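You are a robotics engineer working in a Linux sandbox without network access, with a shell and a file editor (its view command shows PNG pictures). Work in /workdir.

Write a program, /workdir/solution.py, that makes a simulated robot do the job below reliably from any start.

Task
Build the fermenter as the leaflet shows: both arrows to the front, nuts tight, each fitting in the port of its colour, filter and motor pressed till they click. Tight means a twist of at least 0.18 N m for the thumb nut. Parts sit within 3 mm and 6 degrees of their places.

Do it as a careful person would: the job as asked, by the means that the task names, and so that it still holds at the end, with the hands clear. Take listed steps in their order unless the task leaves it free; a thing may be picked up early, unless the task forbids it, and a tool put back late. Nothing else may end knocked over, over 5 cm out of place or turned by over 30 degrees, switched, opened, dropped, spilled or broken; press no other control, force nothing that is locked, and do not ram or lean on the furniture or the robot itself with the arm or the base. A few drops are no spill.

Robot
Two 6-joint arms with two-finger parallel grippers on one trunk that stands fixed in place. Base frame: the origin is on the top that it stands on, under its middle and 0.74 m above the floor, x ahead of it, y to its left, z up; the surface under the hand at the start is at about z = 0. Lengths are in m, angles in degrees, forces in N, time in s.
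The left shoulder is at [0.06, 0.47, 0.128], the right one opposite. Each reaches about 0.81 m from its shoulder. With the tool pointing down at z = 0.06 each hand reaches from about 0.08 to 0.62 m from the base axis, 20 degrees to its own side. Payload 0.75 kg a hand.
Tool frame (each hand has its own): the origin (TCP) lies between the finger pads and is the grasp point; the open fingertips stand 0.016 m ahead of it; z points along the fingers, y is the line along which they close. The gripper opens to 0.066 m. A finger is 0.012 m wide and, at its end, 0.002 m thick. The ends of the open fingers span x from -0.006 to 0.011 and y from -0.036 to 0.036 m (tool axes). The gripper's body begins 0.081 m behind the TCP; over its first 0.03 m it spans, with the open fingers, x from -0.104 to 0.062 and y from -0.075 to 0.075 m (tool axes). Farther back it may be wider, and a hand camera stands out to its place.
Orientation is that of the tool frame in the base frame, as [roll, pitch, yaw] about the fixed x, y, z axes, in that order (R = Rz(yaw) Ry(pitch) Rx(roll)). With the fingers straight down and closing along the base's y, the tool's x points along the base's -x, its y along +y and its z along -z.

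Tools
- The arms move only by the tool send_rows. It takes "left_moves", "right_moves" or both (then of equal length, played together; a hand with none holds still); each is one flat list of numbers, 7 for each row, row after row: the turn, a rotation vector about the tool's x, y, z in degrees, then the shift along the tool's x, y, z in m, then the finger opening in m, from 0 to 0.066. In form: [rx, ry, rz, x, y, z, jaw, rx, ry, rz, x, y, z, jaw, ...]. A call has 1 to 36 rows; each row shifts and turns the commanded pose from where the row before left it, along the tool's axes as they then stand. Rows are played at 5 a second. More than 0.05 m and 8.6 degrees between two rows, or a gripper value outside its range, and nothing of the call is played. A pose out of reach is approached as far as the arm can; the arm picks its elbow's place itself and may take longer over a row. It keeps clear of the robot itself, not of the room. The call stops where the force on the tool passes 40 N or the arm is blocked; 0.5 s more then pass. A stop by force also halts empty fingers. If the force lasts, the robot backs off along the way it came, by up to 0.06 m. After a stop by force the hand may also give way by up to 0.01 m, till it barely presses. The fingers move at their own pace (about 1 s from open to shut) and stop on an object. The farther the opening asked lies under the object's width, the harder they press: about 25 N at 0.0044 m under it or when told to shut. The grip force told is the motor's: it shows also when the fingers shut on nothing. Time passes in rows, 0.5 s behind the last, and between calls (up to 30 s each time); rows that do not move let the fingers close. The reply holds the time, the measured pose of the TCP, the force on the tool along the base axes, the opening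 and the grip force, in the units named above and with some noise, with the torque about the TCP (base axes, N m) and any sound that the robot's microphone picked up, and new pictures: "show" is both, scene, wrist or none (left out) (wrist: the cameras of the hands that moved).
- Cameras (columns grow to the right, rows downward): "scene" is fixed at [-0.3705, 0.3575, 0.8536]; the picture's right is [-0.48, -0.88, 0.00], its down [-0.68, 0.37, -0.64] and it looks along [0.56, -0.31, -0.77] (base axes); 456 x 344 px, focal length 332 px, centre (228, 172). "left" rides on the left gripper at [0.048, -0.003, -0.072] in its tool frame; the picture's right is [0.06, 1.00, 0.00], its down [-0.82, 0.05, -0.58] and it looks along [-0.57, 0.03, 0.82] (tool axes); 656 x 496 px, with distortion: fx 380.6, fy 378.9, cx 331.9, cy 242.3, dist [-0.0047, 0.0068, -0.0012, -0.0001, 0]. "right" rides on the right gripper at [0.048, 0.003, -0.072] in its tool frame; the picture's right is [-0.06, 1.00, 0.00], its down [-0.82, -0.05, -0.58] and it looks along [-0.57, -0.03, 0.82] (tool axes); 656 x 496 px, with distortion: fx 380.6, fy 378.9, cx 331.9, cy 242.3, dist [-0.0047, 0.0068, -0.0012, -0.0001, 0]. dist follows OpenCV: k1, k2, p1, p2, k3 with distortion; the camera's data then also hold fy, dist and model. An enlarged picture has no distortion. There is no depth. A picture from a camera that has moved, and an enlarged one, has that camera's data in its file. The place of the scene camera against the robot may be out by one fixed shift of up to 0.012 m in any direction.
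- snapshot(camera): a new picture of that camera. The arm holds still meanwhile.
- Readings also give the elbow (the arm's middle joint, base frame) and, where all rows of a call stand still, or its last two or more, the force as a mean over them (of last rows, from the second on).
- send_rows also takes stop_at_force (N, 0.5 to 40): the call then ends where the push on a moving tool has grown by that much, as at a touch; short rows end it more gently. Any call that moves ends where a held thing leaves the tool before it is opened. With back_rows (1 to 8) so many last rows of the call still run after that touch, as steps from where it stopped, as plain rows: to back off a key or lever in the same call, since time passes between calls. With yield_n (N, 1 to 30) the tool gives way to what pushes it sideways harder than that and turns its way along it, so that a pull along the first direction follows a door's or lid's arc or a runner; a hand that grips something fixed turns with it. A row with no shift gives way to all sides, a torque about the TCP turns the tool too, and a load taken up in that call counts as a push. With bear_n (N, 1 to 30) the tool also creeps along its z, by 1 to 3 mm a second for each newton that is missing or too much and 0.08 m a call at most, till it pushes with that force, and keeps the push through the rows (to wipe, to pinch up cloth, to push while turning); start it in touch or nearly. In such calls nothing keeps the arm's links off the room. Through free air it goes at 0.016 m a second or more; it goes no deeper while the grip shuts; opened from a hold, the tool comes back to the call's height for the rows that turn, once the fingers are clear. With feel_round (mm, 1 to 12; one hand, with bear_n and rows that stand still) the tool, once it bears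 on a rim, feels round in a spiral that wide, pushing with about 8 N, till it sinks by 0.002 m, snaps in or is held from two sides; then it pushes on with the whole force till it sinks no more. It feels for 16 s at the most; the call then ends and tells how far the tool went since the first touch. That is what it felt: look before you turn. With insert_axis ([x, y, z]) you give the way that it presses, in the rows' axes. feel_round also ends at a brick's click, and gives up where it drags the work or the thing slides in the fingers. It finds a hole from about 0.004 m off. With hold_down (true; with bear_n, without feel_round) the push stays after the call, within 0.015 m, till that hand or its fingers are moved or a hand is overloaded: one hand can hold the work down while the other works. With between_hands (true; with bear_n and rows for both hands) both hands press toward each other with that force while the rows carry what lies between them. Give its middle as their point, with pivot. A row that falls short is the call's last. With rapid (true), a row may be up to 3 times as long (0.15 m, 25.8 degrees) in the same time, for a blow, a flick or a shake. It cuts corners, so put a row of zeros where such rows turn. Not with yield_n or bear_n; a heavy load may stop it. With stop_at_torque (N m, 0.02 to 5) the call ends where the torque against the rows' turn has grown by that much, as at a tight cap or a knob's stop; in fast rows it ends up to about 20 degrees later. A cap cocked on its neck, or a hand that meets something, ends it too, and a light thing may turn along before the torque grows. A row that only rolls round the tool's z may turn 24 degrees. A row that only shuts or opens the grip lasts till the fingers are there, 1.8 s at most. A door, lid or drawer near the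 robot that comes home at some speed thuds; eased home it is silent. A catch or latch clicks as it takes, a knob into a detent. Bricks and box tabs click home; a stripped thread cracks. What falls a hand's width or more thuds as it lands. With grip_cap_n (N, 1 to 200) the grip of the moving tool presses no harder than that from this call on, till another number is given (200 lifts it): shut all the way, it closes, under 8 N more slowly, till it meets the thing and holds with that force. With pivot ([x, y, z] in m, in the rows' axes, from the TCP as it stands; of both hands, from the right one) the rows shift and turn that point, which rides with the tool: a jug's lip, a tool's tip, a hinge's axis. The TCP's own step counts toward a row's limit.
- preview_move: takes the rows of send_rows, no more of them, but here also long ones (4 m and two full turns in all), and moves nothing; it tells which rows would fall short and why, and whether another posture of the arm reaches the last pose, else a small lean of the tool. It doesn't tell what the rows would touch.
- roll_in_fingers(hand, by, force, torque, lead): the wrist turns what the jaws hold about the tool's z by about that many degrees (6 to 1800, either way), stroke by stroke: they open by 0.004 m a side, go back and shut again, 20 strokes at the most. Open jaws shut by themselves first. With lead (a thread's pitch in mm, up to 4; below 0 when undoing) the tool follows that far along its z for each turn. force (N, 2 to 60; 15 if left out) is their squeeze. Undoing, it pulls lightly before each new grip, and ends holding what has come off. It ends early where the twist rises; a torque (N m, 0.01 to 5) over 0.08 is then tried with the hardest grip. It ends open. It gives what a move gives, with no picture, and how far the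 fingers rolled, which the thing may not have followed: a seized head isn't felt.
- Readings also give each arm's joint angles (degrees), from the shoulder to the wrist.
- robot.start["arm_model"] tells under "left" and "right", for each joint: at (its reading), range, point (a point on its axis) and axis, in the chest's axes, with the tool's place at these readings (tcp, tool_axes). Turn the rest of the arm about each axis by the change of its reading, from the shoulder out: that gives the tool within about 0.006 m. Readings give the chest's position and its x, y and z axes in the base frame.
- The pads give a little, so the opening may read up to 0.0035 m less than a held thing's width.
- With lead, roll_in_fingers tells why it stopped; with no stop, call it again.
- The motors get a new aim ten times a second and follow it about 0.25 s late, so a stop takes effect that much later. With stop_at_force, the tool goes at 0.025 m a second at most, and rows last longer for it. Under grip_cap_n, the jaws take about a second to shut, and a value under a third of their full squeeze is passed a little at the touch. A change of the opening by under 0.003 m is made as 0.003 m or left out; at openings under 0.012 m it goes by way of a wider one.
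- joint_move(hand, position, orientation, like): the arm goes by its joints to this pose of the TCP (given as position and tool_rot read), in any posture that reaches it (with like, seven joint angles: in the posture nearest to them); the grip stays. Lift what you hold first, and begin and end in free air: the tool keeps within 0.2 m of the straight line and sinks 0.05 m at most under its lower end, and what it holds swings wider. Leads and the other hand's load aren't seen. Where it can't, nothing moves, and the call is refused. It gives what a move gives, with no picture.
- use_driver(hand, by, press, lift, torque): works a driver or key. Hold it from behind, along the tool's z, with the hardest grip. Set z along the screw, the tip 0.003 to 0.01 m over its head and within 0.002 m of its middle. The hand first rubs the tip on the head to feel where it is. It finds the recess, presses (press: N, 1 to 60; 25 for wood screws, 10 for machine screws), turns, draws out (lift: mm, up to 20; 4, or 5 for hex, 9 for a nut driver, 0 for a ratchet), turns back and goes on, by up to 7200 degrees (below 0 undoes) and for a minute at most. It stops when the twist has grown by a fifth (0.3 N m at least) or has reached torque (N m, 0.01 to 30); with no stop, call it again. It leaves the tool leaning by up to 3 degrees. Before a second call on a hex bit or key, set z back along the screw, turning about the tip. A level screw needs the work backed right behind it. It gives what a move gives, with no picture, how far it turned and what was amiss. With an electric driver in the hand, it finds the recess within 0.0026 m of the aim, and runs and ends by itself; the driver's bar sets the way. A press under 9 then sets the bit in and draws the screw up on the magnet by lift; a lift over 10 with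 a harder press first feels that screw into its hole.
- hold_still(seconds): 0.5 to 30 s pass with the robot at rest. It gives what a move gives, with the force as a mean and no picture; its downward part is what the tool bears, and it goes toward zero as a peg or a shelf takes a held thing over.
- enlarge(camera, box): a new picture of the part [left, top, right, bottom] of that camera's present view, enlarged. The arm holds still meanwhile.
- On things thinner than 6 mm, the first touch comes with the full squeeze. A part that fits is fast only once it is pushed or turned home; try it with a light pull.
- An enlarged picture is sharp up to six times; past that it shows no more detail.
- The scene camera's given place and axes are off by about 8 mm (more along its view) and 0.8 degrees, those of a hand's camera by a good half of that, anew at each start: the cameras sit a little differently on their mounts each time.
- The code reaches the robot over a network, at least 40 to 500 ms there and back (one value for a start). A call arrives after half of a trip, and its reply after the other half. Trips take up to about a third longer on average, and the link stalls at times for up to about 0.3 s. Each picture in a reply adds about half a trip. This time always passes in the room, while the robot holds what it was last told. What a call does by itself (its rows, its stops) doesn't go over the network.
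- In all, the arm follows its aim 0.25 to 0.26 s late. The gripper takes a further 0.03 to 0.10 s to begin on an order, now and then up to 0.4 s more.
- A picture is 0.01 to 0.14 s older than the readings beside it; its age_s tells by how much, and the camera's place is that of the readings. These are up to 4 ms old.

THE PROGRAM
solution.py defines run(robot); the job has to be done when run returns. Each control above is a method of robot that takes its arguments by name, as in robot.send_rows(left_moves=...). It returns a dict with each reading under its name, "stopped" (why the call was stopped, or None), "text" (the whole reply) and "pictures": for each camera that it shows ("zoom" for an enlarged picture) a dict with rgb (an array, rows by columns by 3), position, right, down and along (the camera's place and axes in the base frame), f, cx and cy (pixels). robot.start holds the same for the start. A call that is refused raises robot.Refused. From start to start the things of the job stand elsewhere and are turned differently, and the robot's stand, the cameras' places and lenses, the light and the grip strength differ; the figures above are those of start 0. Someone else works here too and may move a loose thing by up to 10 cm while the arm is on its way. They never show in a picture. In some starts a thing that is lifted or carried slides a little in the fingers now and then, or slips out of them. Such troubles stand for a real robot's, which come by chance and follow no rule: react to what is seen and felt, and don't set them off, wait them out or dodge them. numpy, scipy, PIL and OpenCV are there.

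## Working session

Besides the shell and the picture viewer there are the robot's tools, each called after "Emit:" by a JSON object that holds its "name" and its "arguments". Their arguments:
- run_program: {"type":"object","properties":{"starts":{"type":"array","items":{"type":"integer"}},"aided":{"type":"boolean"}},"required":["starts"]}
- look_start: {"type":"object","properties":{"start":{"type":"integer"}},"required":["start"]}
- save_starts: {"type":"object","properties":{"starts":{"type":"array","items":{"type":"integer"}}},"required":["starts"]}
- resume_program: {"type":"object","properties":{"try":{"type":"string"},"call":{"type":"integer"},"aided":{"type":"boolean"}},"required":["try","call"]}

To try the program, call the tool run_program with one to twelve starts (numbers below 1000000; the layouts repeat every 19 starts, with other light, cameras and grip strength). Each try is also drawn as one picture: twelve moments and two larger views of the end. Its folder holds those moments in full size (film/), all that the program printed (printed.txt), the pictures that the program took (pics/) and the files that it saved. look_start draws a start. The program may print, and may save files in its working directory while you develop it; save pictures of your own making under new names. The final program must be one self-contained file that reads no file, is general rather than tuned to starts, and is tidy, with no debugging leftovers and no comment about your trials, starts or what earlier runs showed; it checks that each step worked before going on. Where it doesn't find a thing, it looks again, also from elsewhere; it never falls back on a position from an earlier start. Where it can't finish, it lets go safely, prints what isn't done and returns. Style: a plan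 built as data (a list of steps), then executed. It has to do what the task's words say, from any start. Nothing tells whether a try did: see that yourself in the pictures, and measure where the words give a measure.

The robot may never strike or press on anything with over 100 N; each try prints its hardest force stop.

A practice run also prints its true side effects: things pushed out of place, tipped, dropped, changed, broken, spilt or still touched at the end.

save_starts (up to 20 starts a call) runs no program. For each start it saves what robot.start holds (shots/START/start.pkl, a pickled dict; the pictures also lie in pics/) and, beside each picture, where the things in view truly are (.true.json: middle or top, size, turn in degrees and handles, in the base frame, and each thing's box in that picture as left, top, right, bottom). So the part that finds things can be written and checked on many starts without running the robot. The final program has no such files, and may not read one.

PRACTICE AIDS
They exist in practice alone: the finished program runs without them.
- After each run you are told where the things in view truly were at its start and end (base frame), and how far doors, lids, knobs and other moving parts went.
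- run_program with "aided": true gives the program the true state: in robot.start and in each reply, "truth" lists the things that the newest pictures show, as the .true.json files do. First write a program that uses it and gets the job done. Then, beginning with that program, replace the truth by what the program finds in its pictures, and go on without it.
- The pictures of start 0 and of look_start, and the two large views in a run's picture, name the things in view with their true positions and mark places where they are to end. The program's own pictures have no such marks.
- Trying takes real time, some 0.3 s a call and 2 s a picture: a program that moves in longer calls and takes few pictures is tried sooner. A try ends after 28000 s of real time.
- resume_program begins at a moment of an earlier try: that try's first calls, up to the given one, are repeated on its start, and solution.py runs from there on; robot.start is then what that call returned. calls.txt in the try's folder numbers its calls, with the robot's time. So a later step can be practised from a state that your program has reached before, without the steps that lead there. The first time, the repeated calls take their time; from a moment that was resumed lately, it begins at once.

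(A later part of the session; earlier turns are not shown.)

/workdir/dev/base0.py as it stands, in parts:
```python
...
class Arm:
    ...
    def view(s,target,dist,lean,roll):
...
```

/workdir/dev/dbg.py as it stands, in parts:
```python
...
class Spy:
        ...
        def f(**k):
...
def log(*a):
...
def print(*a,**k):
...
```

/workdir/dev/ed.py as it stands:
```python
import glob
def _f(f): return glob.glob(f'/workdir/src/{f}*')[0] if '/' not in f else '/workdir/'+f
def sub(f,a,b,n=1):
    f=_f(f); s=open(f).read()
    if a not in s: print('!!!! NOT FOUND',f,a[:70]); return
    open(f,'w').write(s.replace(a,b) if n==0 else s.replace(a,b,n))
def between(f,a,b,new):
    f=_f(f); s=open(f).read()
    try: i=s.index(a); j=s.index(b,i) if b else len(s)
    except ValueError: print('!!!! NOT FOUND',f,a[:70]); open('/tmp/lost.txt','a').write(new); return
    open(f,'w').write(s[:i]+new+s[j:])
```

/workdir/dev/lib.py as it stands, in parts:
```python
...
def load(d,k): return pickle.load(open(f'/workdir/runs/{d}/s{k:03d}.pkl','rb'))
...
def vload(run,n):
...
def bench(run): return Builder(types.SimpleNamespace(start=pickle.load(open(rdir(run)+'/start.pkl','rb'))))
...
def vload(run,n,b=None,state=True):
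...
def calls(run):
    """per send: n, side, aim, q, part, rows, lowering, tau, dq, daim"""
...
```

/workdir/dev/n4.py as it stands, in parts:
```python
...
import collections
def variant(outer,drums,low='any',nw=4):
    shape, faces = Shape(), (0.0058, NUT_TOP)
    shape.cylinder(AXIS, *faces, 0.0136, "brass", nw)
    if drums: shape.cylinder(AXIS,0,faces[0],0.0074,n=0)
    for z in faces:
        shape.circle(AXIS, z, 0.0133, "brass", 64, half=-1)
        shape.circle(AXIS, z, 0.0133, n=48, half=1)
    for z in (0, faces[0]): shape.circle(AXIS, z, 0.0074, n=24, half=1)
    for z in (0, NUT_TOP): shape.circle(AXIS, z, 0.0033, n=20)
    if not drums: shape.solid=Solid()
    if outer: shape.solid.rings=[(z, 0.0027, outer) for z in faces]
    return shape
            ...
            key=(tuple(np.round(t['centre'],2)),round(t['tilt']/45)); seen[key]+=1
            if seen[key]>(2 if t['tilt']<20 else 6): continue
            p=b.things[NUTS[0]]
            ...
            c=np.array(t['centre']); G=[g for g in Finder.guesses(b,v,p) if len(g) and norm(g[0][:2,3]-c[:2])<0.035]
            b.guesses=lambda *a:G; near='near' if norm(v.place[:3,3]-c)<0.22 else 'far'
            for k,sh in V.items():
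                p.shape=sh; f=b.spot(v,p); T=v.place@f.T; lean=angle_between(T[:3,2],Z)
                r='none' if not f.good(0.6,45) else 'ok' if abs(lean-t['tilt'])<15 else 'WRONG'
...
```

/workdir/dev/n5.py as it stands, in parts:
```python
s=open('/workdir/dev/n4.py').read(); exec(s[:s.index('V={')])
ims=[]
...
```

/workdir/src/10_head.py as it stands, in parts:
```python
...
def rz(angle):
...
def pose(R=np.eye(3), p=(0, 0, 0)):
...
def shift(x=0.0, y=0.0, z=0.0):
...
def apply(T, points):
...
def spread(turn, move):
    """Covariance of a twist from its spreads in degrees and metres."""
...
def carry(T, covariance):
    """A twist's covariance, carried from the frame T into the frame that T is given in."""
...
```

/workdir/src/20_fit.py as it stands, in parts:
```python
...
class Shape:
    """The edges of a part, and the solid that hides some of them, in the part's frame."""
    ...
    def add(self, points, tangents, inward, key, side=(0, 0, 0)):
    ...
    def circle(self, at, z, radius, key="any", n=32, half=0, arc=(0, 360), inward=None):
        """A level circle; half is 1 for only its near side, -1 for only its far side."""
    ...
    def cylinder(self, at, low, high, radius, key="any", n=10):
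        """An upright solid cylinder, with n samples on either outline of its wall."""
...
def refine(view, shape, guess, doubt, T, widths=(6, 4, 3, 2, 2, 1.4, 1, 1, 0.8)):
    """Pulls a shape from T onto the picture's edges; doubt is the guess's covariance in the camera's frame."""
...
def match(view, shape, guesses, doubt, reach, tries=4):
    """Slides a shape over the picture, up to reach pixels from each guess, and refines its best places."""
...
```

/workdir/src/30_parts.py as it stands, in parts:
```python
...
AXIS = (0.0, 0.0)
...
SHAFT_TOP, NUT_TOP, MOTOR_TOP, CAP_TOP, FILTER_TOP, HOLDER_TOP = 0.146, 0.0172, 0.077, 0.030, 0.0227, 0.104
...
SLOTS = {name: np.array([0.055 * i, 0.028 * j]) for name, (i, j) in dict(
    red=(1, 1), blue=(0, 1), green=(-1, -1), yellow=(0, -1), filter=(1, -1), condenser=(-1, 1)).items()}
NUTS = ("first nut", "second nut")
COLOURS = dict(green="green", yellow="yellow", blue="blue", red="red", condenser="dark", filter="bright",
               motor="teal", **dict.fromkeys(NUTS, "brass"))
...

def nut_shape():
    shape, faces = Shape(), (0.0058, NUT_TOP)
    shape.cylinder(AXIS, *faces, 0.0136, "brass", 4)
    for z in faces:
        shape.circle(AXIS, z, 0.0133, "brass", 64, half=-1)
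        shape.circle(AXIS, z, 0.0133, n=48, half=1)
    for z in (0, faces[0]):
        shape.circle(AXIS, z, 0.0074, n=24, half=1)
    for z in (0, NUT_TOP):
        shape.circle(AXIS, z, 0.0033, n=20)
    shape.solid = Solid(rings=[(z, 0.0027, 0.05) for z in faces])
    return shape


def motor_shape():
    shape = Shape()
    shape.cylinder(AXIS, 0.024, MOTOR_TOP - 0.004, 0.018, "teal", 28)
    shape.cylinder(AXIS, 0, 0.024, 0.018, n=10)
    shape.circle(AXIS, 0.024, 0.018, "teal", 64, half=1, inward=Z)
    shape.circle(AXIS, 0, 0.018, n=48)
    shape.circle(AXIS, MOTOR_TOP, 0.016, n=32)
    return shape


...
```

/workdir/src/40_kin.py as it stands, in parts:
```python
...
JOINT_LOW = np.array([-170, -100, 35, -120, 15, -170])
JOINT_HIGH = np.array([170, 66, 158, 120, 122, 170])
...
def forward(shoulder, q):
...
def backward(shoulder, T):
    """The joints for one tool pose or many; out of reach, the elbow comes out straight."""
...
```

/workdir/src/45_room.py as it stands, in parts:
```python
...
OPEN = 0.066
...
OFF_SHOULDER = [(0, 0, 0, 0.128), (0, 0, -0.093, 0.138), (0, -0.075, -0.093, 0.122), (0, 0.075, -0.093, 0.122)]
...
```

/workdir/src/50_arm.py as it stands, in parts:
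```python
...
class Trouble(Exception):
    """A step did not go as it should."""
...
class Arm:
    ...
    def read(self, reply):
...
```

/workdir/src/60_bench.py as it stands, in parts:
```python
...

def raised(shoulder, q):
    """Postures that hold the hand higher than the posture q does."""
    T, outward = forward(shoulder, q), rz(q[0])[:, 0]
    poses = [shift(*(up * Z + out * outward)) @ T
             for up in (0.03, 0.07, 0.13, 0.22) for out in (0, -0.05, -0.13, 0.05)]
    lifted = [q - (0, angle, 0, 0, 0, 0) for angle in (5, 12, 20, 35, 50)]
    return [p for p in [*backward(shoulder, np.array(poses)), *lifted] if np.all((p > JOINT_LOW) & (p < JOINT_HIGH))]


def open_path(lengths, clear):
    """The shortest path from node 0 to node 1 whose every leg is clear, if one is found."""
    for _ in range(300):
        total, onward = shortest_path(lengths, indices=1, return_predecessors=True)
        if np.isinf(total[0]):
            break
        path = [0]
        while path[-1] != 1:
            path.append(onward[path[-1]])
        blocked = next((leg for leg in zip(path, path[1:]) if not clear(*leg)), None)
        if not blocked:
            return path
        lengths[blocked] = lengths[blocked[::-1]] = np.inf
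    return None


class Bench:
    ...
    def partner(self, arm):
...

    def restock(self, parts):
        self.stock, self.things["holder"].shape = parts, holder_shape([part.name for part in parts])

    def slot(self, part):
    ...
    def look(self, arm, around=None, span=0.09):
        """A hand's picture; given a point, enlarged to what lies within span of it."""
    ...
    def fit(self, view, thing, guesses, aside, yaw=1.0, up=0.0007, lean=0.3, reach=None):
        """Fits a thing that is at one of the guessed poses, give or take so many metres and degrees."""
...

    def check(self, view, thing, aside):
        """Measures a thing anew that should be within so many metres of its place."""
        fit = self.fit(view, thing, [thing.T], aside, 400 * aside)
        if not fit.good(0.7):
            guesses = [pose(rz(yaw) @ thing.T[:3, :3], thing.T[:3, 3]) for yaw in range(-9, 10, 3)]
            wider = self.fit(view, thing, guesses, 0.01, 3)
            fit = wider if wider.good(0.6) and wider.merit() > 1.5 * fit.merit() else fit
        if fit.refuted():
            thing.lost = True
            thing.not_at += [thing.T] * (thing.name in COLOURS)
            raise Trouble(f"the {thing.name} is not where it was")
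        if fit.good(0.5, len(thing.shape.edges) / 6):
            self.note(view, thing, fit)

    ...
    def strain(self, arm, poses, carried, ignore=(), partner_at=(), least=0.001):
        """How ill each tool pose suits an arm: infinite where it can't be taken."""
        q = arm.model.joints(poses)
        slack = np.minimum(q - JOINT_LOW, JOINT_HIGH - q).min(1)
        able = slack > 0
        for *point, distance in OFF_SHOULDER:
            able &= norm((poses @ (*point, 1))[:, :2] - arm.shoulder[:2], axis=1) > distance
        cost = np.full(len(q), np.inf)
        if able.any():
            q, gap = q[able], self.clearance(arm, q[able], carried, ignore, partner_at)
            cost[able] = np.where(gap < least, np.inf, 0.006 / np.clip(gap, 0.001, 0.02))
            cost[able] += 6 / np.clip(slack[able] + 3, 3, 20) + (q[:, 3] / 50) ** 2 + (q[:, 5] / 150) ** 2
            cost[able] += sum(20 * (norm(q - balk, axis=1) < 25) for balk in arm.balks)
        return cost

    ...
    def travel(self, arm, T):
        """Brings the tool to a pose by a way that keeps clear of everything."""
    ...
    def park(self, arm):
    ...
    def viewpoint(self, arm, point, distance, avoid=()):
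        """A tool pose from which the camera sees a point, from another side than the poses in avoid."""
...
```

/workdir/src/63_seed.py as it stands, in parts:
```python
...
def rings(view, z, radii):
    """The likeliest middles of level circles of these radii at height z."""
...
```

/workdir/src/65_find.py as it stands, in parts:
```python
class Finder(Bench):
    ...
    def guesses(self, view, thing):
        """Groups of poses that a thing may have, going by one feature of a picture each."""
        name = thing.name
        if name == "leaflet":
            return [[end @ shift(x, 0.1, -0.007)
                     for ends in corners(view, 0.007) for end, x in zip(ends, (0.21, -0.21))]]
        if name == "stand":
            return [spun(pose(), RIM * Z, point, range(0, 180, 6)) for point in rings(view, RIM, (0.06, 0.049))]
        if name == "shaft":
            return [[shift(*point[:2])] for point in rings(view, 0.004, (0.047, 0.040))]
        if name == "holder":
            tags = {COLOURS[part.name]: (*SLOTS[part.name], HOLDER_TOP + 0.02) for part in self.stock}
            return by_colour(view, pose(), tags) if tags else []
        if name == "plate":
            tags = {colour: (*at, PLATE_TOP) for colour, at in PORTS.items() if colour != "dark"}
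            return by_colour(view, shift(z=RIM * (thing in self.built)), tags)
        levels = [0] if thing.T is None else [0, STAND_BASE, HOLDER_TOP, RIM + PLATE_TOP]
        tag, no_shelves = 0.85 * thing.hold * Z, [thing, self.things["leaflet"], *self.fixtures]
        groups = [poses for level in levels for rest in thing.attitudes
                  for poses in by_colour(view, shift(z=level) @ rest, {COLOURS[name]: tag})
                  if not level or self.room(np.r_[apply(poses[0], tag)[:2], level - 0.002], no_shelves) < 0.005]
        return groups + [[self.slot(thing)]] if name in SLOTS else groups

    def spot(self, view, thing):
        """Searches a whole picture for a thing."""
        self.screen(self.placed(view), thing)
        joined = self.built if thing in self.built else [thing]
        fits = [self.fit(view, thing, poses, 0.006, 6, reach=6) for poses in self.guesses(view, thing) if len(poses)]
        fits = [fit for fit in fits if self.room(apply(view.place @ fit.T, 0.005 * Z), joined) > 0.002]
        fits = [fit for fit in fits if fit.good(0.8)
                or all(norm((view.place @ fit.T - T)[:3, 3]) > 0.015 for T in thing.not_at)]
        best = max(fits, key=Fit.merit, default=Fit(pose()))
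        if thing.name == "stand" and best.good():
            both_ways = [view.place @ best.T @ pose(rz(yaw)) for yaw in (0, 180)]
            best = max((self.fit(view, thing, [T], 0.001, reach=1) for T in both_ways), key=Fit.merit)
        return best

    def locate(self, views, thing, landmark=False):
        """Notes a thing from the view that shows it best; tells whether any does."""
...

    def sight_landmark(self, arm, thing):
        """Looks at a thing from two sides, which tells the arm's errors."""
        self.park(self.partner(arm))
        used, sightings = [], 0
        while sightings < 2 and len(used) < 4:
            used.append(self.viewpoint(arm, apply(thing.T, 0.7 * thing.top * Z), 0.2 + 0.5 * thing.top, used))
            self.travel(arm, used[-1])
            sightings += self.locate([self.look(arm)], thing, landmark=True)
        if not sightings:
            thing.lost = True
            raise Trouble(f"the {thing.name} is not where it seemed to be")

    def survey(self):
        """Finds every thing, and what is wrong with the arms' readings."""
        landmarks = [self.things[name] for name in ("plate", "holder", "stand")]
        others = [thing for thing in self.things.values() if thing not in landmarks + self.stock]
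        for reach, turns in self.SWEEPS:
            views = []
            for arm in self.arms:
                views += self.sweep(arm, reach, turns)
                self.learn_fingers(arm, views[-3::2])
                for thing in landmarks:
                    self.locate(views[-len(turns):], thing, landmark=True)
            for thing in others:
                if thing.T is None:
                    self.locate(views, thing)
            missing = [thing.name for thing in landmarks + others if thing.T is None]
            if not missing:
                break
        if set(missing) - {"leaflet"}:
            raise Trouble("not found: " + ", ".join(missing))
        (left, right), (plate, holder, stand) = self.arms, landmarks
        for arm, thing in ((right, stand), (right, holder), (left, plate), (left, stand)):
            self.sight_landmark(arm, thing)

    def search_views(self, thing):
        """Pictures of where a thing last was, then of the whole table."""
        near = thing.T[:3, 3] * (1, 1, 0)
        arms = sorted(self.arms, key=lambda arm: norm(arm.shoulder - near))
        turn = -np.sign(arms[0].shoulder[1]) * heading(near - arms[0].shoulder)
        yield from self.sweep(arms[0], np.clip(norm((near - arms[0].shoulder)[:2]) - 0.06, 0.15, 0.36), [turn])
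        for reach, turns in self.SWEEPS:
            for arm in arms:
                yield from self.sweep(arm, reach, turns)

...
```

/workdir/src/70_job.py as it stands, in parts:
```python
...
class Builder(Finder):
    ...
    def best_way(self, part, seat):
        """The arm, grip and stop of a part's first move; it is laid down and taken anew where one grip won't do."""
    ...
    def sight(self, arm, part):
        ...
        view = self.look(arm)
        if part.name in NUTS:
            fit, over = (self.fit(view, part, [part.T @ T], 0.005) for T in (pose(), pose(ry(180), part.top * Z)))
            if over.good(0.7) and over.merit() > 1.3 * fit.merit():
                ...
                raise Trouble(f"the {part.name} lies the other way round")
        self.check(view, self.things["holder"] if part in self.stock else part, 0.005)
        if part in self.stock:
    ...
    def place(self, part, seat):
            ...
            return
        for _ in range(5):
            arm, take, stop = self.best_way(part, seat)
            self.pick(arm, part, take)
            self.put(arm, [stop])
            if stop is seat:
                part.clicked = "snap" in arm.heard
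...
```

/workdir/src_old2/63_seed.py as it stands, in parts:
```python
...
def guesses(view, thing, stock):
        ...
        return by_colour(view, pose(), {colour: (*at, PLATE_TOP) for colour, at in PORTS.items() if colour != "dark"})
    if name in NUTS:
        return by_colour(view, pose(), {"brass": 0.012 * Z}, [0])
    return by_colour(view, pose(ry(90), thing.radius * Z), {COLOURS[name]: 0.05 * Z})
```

View /workdir/out/m.png

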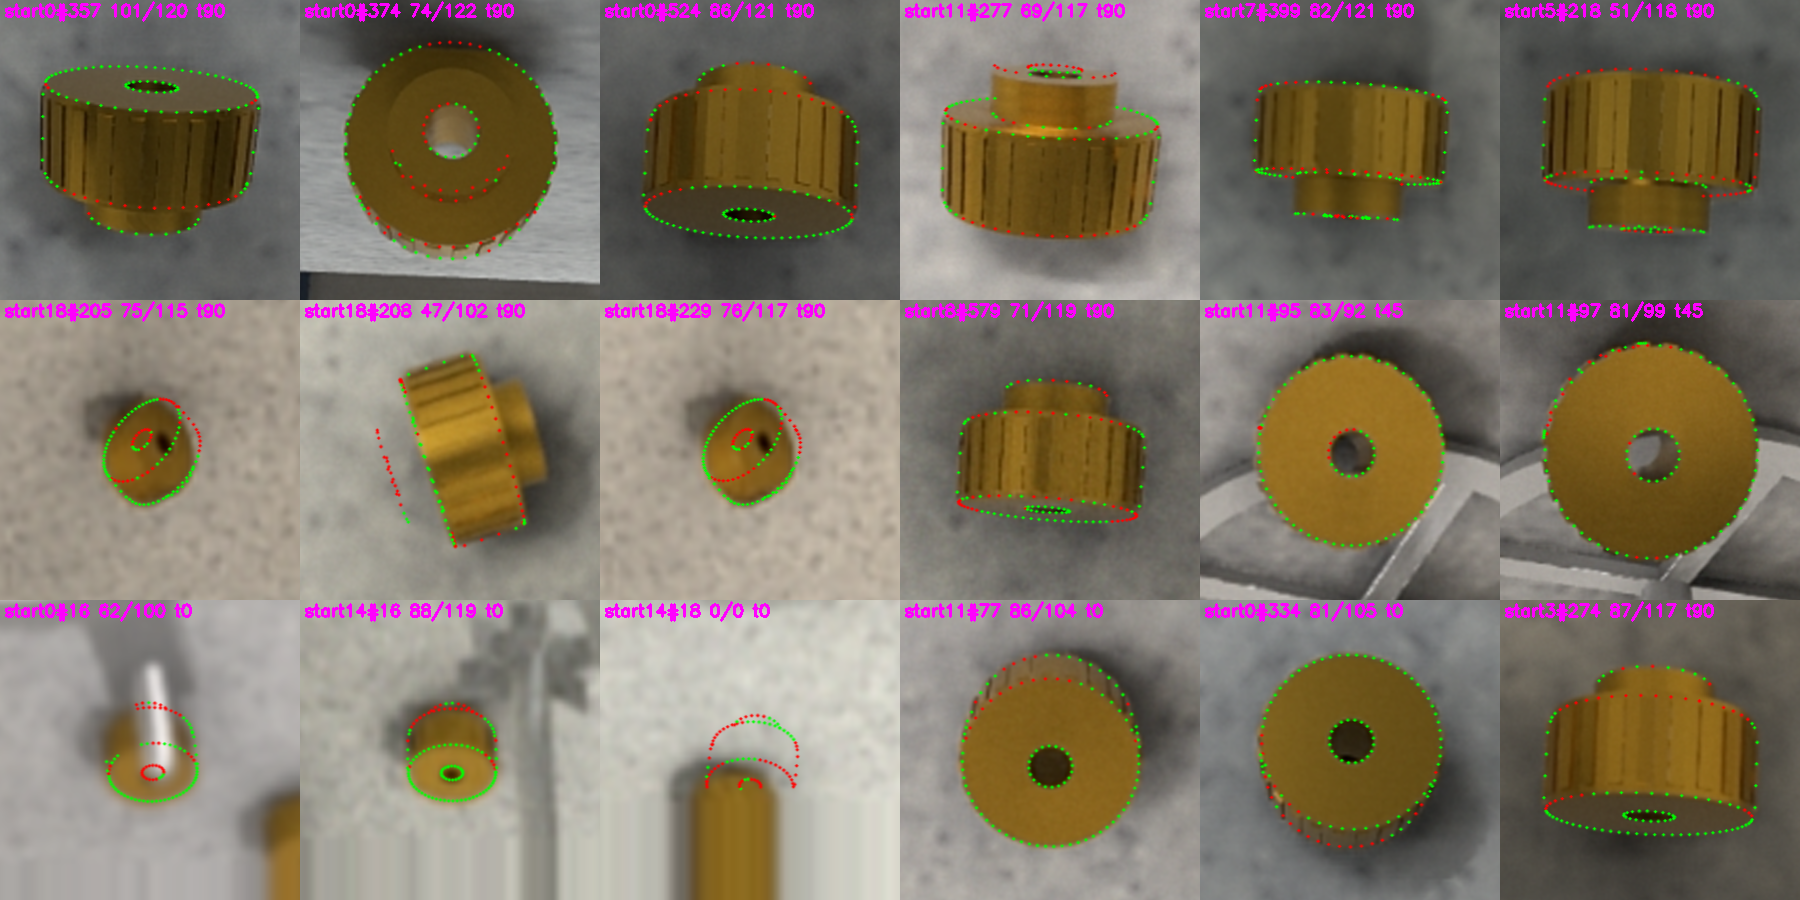

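```bash
cd /workdir && for f in runs/03[6-9]*/log.txt runs/04[256]*/log.txt; do awk '/STEP place/{exit} /locate .* nut/' $f; done | sed -E 's/.* ax\[ *([-0-9.]+) +([-0-9.]+) *\].*/\1 \2/' | awk '{print (($1*$1+$2*$2)>25?"leaning":"level")}' | sort | uniq -c
python - <<'E'
s=open('/workdir/dev/n4.py').read()
s=s.replace("def variant(outer,drums,low='any',nw=4):","def variant(outer,drums,neck=0.0058,nw=4,nc=0):").replace("(0.0058, NUT_TOP)","(neck, NUT_TOP)").replace("0.0074,n=0)","0.0074,'brass',nc)")
s=s.replace("b.guesses=lambda *a:G;","G=[h for g in G for h in np.array_split(g,4)]; b.guesses=lambda *a:G;").replace("b.spot(v,p)","b.spot(v,p,20 if near=='near' else 6)")
s=s.replace("(2 if t['tilt']<20 else 6)","(2 if t['tilt']<20 or t['tilt']>160 else 4)")
open('/workdir/dev/n4.py','w').write(s)
exec(open('/workdir/dev/ed.py').read())
sub('65','def spot(self, view, thing):','def spot(self, view, thing, reach=6):')
sub('65','''        fits = [self.fit(view, thing, poses, 0.006, 6, reach=6) for poses in self.guesses(view, thing) if len(poses)]
''','''        fits = [self.fit(view, thing, poses, 0.006, 6, reach=reach) for poses in filter(len, self.guesses(view, thing))]
''')
E
(OMP_NUM_THREADS=1 python dev/n4.py 045,046 0.05,1,0.0062,6,4 0.03,1,0.0062,6,4 > out/a.txt 2>&1 &) ; OMP_NUM_THREADS=1 python dev/n4.py 045,046 0,1,0.0062,6,4 0.03,1,0.0066,6,4 > out/b.txt 2>&1; sleep 15; cat out/a.txt out/b.txt | sort
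```

```text
      3 leaning
    102 level
Still running in the background as job /tmp/bash_jobs.1000/fb6026098942 (pid 6995).
```

```bash
cd /workdir && sleep 20; cat out/a.txt out/b.txt | sort
```

```text
('far', 0, '0,1,0.0062,6,4') {'WRONG': 15, 'none': 11, 'ok': 17}
('far', 0, '0.03,1,0.0062,6,4') {'WRONG': 9, 'none': 12, 'ok': 22}
('far', 0, '0.03,1,0.0066,6,4') {'WRONG': 7, 'none': 13, 'ok': 23}
('far', 0, '0.05,1,0.0062,6,4') {'WRONG': 9, 'none': 12, 'ok': 22}
('far', 180, '0,1,0.0062,6,4') {'ok': 9}
('far', 180, '0.03,1,0.0062,6,4') {'ok': 9}
('far', 180, '0.03,1,0.0066,6,4') {'ok': 9}
('far', 180, '0.05,1,0.0062,6,4') {'ok': 9}
('far', 45, '0,1,0.0062,6,4') {'ok': 1}
('far', 45, '0.03,1,0.0062,6,4') {'ok': 1}
('far', 45, '0.03,1,0.0066,6,4') {'ok': 1}
('far', 45, '0.05,1,0.0062,6,4') {'ok': 1}
('far', 90, '0,1,0.0062,6,4') {'none': 1, 'ok': 2}
('far', 90, '0.03,1,0.0062,6,4') {'WRONG': 1, 'none': 1, 'ok': 1}
('far', 90, '0.03,1,0.0066,6,4') {'none': 1, 'ok': 2}
('far', 90, '0.05,1,0.0062,6,4') {'none': 1, 'ok': 2}
('near', 0, '0,1,0.0062,6,4') {'ok': 19}
('near', 0, '0.03,1,0.0062,6,4') {'ok': 19}
('near', 0, '0.03,1,0.0066,6,4') {'ok': 19}
('near', 0, '0.05,1,0.0062,6,4') {'ok': 19}
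('near', 180, '0,1,0.0062,6,4') {'WRONG': 1, 'none': 1, 'ok': 7}
('near', 180, '0.03,1,0.0062,6,4') {'WRONG': 4, 'ok': 5}
('near', 180, '0.03,1,0.0066,6,4') {'WRONG': 8, 'ok': 1}
('near', 180, '0.05,1,0.0062,6,4') {'WRONG': 4, 'ok': 5}
('near', 45, '0,1,0.0062,6,4') {'ok': 2}
('near', 45, '0.03,1,0.0062,6,4') {'ok': 2}
('near', 45, '0.03,1,0.0066,6,4') {'ok': 2}
('near', 45, '0.05,1,0.0062,6,4') {'ok': 2}
('near', 90, '0,1,0.0062,6,4') {'none': 17, 'ok': 36}
('near', 90, '0.03,1,0.0062,6,4') {'none': 24, 'ok': 29}
('near', 90, '0.03,1,0.0066,6,4') {'none': 30, 'ok': 23}
('near', 90, '0.05,1,0.0062,6,4') {'none': 25, 'ok': 28}
0,1,0.0062,6,4 45:0#16(78/116 91v0) 45:0#16(46/63 90v0) 45:0#374(30/109 43v90) 45:0#504(71/110 0v180) 45:11#234(27/126 0v90) 45:11#277(71/129 90v90) 45:14#16(73/95 90v0) 45:14#18(48/62 42v0) 45:3#16(77/117 90v0) 45:3#16(50/61 90v0) 45:5#218(54/130 90v90) 45:5#222(69/119 43v90) 45:7#16(52/75 43v0) 45:7#18(74/102 90v0)
0.03,1,0.0062,6,4 45:0#16(88/133 91v0) 45:0#374(25/78 43v90) 45:0#504(53/78 0v180) 45:11#234(26/102 0v90) 45:11#275(74/125 90v90) 45:11#277(65/121 90v90) 45:14#16(60/73 90v0) 45:14#18(48/62 42v0) 45:14#210(27/77 90v90) 45:3#16(47/76 90v0) 45:3#16(46/56 90v0) 45:3#232(30/77 43v90) 45:5#26(56/76 43v0) 45:5#218(56/126 90v90)
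0.03,1,0.0066,6,4 45:0#16(77/106 90v0) 45:0#374(25/78 43v90) 45:0#504(53/78 0v180) 45:11#234(25/102 0v90) 45:11#256(50/78 0v180) 45:11#275(73/126 90v90) 45:11#277(56/121 90v90) 45:14#16(60/73 90v0) 45:14#18(47/66 43v0) 45:14#210(27/77 90v90) 45:3#16(46/56 90v0) 45:3#232(30/77 43v90) 45:3#254(56/77 0v180) 45:5#216(73/126 90v90)
0.05,1,0.0062,6,4 45:0#16(88/131 91v0) 45:0#374(25/78 43v90) 45:0#504(53/78 0v180) 45:11#234(23/98 0v90) 45:11#275(61/110 90v90) 45:11#277(55/95 90v90) 45:14#16(60/73 90v0) 45:14#18(47/64 42v0) 45:14#210(27/77 90v90) 45:3#16(47/76 90v0) 45:3#16(46/56 90v0) 45:3#232(30/77 43v90) 45:5#26(56/76 43v0) 45:5#218(57/120 90v90)
```

```bash
cd /workdir && cat > dev/n6.py <<'E'
exec(open('/workdir/dev/lib.py').read())
import collections
def variant(end=0.0,neck=5.8,rc=7.4,rn=13.3,rf=13.3,rw=13.6,bore=3.3,outer=30):
    shape=Shape(); end,neck,rc,rn,rf,rw,bore,outer=np.array([end,neck,rc,rn,rf,rw,bore,outer])/1000
    shape.cylinder(AXIS, neck, NUT_TOP, rw, "brass", 6); shape.cylinder(AXIS,end,neck,rc,'brass',4)
    for z,a,b in ((neck,rf,rn),(NUT_TOP,0.0133,0.0133)):
        shape.circle(AXIS, z, a, "brass", 64, half=-1); shape.circle(AXIS, z, b, n=48, half=1)
    for z in (end, neck): shape.circle(AXIS, z, rc, n=24, half=1)
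    shape.circle(AXIS, end, bore, n=20); shape.circle(AXIS, NUT_TOP, 0.0033, n=20)
    shape.solid.rings=[(z, 0.0027, outer) for z in (neck,NUT_TOP)]
    return shape
C=[]
for d in sorted(glob.glob('/workdir/runs/04[56]*')):
    run=d.split('/')[-1]; b=bench(run); todo={}
    for l in open(d+'/log.txt'):
        m=re.match(r'(\d+)\s+fit (.) (\w+ nut) (\d+)/(\d+).* t(90|180)$',l)
        if m and int(m[4])>48: todo[int(m[1])]=m[3],int(m[6])
    for n,(name,t) in list(todo.items())[:7]:
        v=vload(run,n,b); p=b.things[name]; p.shape=variant(); f=b.fit(v,p,[p.T],0.005,2)
        v.coarse=v.rgb=v.lab=None
        if f.share>0.4: C.append((t,v,f.T))
def score(P):
    S=collections.defaultdict(list); sh=variant(**P)
    for t,v,T in C: S[t].append(refine(v,sh,T,carry(T,spread(2,0.002)),T,(2,2,1.4,1,1,.8)).share)
    return np.array([np.mean(S[t]) for t in (90,180)])
P=dict(end=0.0,neck=5.8,rc=7.4,rn=13.3,rf=13.3,rw=13.6,bore=3.3); best=score(P); print(len(C),best)
for it in range(4):
    for ks in [[k] for k in P]+[['end','neck']]:
        for s in (0.15,-0.15):
            Q=dict(P,**{k:round(P[k]+s,2) for k in ks}); sc=score(Q)
            if sc.sum()>best.sum()+0.002: P,best=Q,sc; break
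    print(P,best,flush=True)
E
python dev/n6.py
```

```text
66 [0.66956956 0.76344218]
{'end': 0.0, 'neck': 5.5, 'rc': 7.55, 'rn': 13.15, 'rf': 13.3, 'rw': 13.6, 'bore': 3.15} [0.72495185 0.87622538]
{'end': 0.0, 'neck': 5.2, 'rc': 7.7, 'rn': 13.15, 'rf': 13.3, 'rw': 13.6, 'bore': 3.15} [0.77236348 0.8838394 ]
{'end': 0.15, 'neck': 5.2, 'rc': 7.7, 'rn': 13.15, 'rf': 13.3, 'rw': 13.75, 'bore': 3.15} [0.77645124 0.88397467]
{'end': 0.15, 'neck': 5.2, 'rc': 7.7, 'rn': 13.15, 'rf': 13.3, 'rw': 13.75, 'bore': 3.15} [0.77645124 0.88397467]
```

```bash
cd /workdir && sed -i 's/0\.0074/0.0077/g; s/shape.circle(AXIS, z, 0.0033, n=20)/shape.circle(AXIS, z, 0.0032, n=20)/; s/\*faces, 0.0136/*faces, 0.0137/' dev/n4.py && (OMP_NUM_THREADS=1 python dev/n4.py 045,046 0.03,1,0.0052,6,4 > out/a.txt 2>&1 &) ; OMP_NUM_THREADS=1 python dev/n4.py 045,046 0,1,0.0052,6,4 > out/b.txt 2>&1; sleep 15; cat out/a.txt out/b.txt | sort
```

```text
('far', 0, '0,1,0.0052,6,4') {'WRONG': 9, 'none': 14, 'ok': 20}
('far', 0, '0.03,1,0.0052,6,4') {'WRONG': 11, 'none': 12, 'ok': 20}
('far', 180, '0,1,0.0052,6,4') {'ok': 9}
('far', 180, '0.03,1,0.0052,6,4') {'ok': 9}
('far', 45, '0,1,0.0052,6,4') {'ok': 1}
('far', 45, '0.03,1,0.0052,6,4') {'ok': 1}
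('far', 90, '0,1,0.0052,6,4') {'WRONG': 1, 'none': 1, 'ok': 1}
('far', 90, '0.03,1,0.0052,6,4') {'WRONG': 1, 'none': 1, 'ok': 1}
('near', 0, '0,1,0.0052,6,4') {'ok': 19}
('near', 0, '0.03,1,0.0052,6,4') {'ok': 19}
('near', 180, '0,1,0.0052,6,4') {'ok': 9}
('near', 180, '0.03,1,0.0052,6,4') {'ok': 9}
('near', 45, '0,1,0.0052,6,4') {'ok': 2}
('near', 45, '0.03,1,0.0052,6,4') {'ok': 2}
('near', 90, '0,1,0.0052,6,4') {'none': 12, 'ok': 41}
('near', 90, '0.03,1,0.0052,6,4') {'none': 14, 'ok': 39}
0,1,0.0052,6,4 45:0#16(59/87 42v0) 45:0#16(46/62 90v0) 45:0#374(27/99 43v90) 45:11#234(26/123 0v90) 45:14#16(67/86 90v0) 45:3#16(51/61 90v0) 45:3#232(31/92 90v90) 45:5#222(77/131 90v90) 45:7#18(68/91 90v0) 45:7#18(68/91 90v0) 45:7#399(76/132 90v90) 45:7#401(76/131 90v90) 45:7#421(18/128 180v90) 46:18#16(63/75 90v0)
0.03,1,0.0052,6,4 45:0#16(73/115 91v0) 45:0#374(27/77 43v90) 45:11#234(27/120 180v90) 45:14#16(60/73 90v0) 45:14#18(45/66 42v0) 45:14#210(27/77 90v90) 45:3#16(46/75 90v0) 45:3#16(46/56 90v0) 45:3#232(44/79 90v90) 45:5#26(56/76 43v0) 45:5#222(68/128 90v90) 45:7#16(49/76 42v0) 45:7#18(66/76 90v0) 45:7#18(66/76 90v0)
```

```bash
cd /workdir && python - <<'E'
exec(open('/workdir/dev/ed.py').read())
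between('30','def nut_shape','def motor_shape','''def nut_shape():
    shape, neck = Shape(), 0.0052
    shape.cylinder(AXIS, neck, NUT_TOP, 0.0137, "brass", 6)
    shape.cylinder(AXIS, 0, neck, 0.0077, "brass", 4)
    for z in (neck, NUT_TOP):
        shape.circle(AXIS, z, 0.0133, "brass", 64, half=-1)
        shape.circle(AXIS, z, 0.0133, n=48, half=1)
        shape.solid.rings.append((z, 0, 0.03))  # the shiny wall counts only where it is seen from the side
    for z in (0, neck):
        shape.circle(AXIS, z, 0.0077, n=24, half=1)
    for z in (0, NUT_TOP):
        shape.circle(AXIS, z, 0.0032, n=20)
    return shape


''')
between('70','        if part.name in NUTS:\n            fit, over','        self.check(view, self.things["holder"] if part','')
sub('70','''        for _ in range(5):
            arm, take, stop = self.best_way(part, seat)
''','''        for _ in range(5):
            if part.name in NUTS:
                self.inspect(self.by_nearness(part.T[:3, 3])[0], part)
            arm, take, stop = self.best_way(part, seat)
''')
sub('65','def spot(self, view, thing, reach=6):','def spot(self, view, thing):')
sub('65','''        fits = [self.fit(view, thing, poses, 0.006, 6, reach=reach) for poses in filter(len, self.guesses(view, thing))]
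''','''        fits = [self.fit(view, thing, poses, 0.006, 6, reach=18 if norm((poses[0] - view.place)[:3, 3]) < 0.19 else 6)
                for poses in self.guesses(view, thing) if len(poses)]
''')
sub('65','''        return groups + [[self.slot(thing)]] if name in SLOTS else groups
''','''        if name in NUTS:
            return [quarter for poses in groups for quarter in np.array_split(poses, 4)]
        return groups + [[self.slot(thing)]] if name in SLOTS else groups
''')
between('65','    def sight_landmark','    def survey','''    def inspect(self, arm, thing, landmark=False):
        """Sees from close by how a thing lies; a landmark is seen from two sides, which tells the arm's errors."""
        self.park(self.partner(arm))
        wanted, distance = (2, 0.2 + 0.5 * thing.top) if landmark else (1, 0.16)
        arm.jaw, used, sightings = OPEN, [], 0
        while sightings < wanted and len(used) < wanted + 2:
            used.append(self.viewpoint(arm, apply(thing.T, 0.7 * thing.top * Z), distance, used))
            self.travel(arm, used[-1])
            sightings += self.locate([self.look(arm)], thing, landmark)
        if not sightings:
            raise self.gone(thing)

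''')
sub('65','self.sight_landmark(arm, thing)','self.inspect(arm, thing, landmark=True)')
sub('65','sorted(self.arms, key=lambda arm: norm(arm.shoulder - near))','self.by_nearness(near)')
sub('60','''    def restock(''','''    def by_nearness(self, point):
        return sorted(self.arms, key=lambda arm: norm(arm.shoulder - point))

    def restock(''')
sub('60','''            thing.lost = True
            thing.not_at += [thing.T] * (thing.name in COLOURS)
            raise Trouble(f"the {thing.name} is not where it was")
''','''            raise self.gone(thing)
''')
sub('60','''    def check(self''','''    def gone(self, thing):
        """Marks a thing as one to be searched for; gives the trouble to raise."""
        thing.lost = True
        thing.not_at += [thing.T] * (thing.name in COLOURS)
        return Trouble(f"the {thing.name} is not where it was")

    def check(self''')
between('60','def raised','def open_path','''def off_shoulder(shoulder, poses):
    """How much farther each tool pose keeps from its shoulder's axis than it must."""
    return np.min([norm((poses @ (*point, 1))[:, :2] - shoulder[:2], axis=1) - distance
                   for *point, distance in OFF_SHOULDER], axis=0)


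def raised(shoulder, q):
    """Postures that hold the hand higher than the posture q does."""
    T, outward = forward(shoulder, q), rz(q[0])[:, 0]
    poses = [shift(*(up * Z + out * outward)) @ T
             for up in (0.03, 0.07, 0.13, 0.22) for out in (0, -0.05, -0.13, 0.05)]
    lifted = [q - (0, angle, 0, 0, 0, 0) for angle in (5, 12, 20, 35, 50)]
    return [p for p in [*backward(shoulder, np.array(poses)), *lifted] if np.all((p > JOINT_LOW) & (p < JOINT_HIGH))]


''')
sub('60','''        able = slack > 0
        for *point, distance in OFF_SHOULDER:
            able &= norm((poses @ (*point, 1))[:, :2] - arm.shoulder[:2], axis=1) > distance
''','''        able = (slack > 0) & (off_shoulder(arm.shoulder, poses) > 0)
''')
E
cat > dev/n7.py <<'E'
"""what the robot refused near its shoulder against what it did"""
exec(open('/workdir/dev/lib.py').read())
bad=[];ok=[]
for f in glob.glob('/workdir/runs/0[234]*/calls.log'):
    try: st=pickle.load(open(f[:-9]+'start.pkl','rb'))
    except Exception: continue
    for l in open(f):
        m=re.search(r"\{'(left|right)_moves.*'position': (\[.*?\]), 'tool_rot': (\[.*?\]).*'width': ([\d.]+)",l)
        if not m: continue
        sh=np.add(st['chest position'],st['arm_model'][m[1]]['point'][1]); p=np.array(eval(m[2]))-sh*(1,1,0)
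        if norm(p[:2])>0.24: continue
        T=pose(Rotation.from_euler('xyz',eval(m[3]),degrees=True).as_matrix(),p)
        (bad if "robot's body" in l else ok).append((off_shoulder(np.zeros(3),T[None])[0],T,float(m[4]),f.split('/')[-2]+'#'+l.split()[0]))
def line(x):
    T=x[1]; return f"{x[0]*1000:.0f} w{x[2]} {x[3]} "+' '.join(f"({norm(q[:2])*1000:.0f},{q[2]*1000:.0f})" for q in apply(T,[(0,0,0.016)]+[o[:3] for o in OFF_SHOULDER]))
print('refused'); [print(line(x)) for x in sorted(bad,key=lambda x:x[0])[::1+len(bad)//22]]
print('done',len(ok)); seen=set()
for x in sorted(ok,key=lambda x:x[0]):
    k=(round(x[0]*150),round(x[1][2,3]*25))
    if k not in seen and len(seen)<16: seen.add(k); print(line(x))
E
python dev/n7.py
```

```text
refused
-27 w0.052 027_start45#673 (176,37) (174,49) (170,119) (244,115) (95,123)
-27 w0.052 027_start45#677 (176,37) (174,49) (170,119) (244,115) (95,123)
-27 w0.052 027_start45#681 (176,37) (174,49) (170,119) (244,115) (95,123)
-27 w0.052 027_start45#599 (176,41) (173,54) (169,124) (244,121) (95,127)
-27 w0.052 027_start45#603 (176,41) (173,54) (169,124) (244,121) (95,127)
-27 w0.052 027_start45#615 (176,42) (173,54) (170,123) (244,120) (95,126)
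-27 w0.052 027_start45#619 (176,42) (173,54) (170,123) (244,120) (95,126)
-27 w0.052 027_start45#654 (177,37) (174,49) (170,119) (245,115) (95,123)
-26 w0.052 027_start45#656 (177,37) (174,49) (170,119) (245,115) (96,123)
-26 w0.052 027_start45#660 (177,37) (174,49) (170,119) (245,115) (96,123)
-26 w0.052 027_start45#634 (177,34) (174,46) (170,117) (245,112) (96,121)
-26 w0.052 027_start45#638 (177,34) (174,46) (170,117) (245,112) (96,121)
-26 w0.052 027_start45#651 (174,50) (171,62) (170,131) (245,128) (96,135)
-22 w0.064 027_start45#668 (176,64) (173,75) (174,144) (248,141) (100,147)
-21 w0.064 027_start45#648 (176,61) (174,73) (175,142) (249,139) (101,145)
9 w0.0252 046_start15#349 (127,72) (137,84) (196,156) (217,157) (202,154)
9 w0.0252 046_start15#347 (127,71) (137,83) (196,154) (219,156) (201,153)
55 w0.0521 042_start130#576 (233,23) (227,38) (193,124) (181,125) (231,122)
done 7028
-27 w0.064 027_start45#683 (177,37) (174,49) (170,119) (245,115) (95,123)
-22 w0.064 027_start45#609 (175,81) (173,93) (174,162) (248,158) (100,165)
-21 w0.052 027_start45#633 (178,46) (176,58) (175,128) (250,123) (101,132)
-17 w0.066 027_start45#590 (178,82) (176,94) (178,164) (252,162) (105,165)
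-15 w0.0661 034_start61#36 (160,178) (155,193) (123,281) (136,279) (152,282)
-7 w0.0661 027_start32#32 (180,138) (181,154) (186,246) (115,248) (260,244)
-7 w0.0659 022_start5#190 (126,85) (127,101) (131,194) (150,195) (152,193)
-7 w0.066 027_start43#213 (127,84) (127,100) (131,193) (150,194) (152,191)
-5 w0.066 042_start115#25 (133,220) (133,236) (133,329) (156,327) (149,331)
-3 w0.0659 022_start5#30 (179,141) (180,156) (189,247) (262,243) (119,251)
-3 w0.0417 027_start32#73 (190,15) (191,31) (194,122) (119,124) (269,119)
-3 w0.0657 038_start58#248 (136,192) (136,208) (135,301) (149,299) (160,303)
-2 w0.0252 027_start32#77 (189,54) (190,70) (194,161) (120,164) (269,158)
-1 w0.0661 039_start77#25 (189,220) (189,236) (193,327) (121,328) (267,326)
3 w0.066 045_start0#38 (180,92) (178,108) (161,199) (218,201) (125,197)
3 w0.066 046_start8#36 (206,92) (205,108) (200,201) (125,197) (275,205)
```

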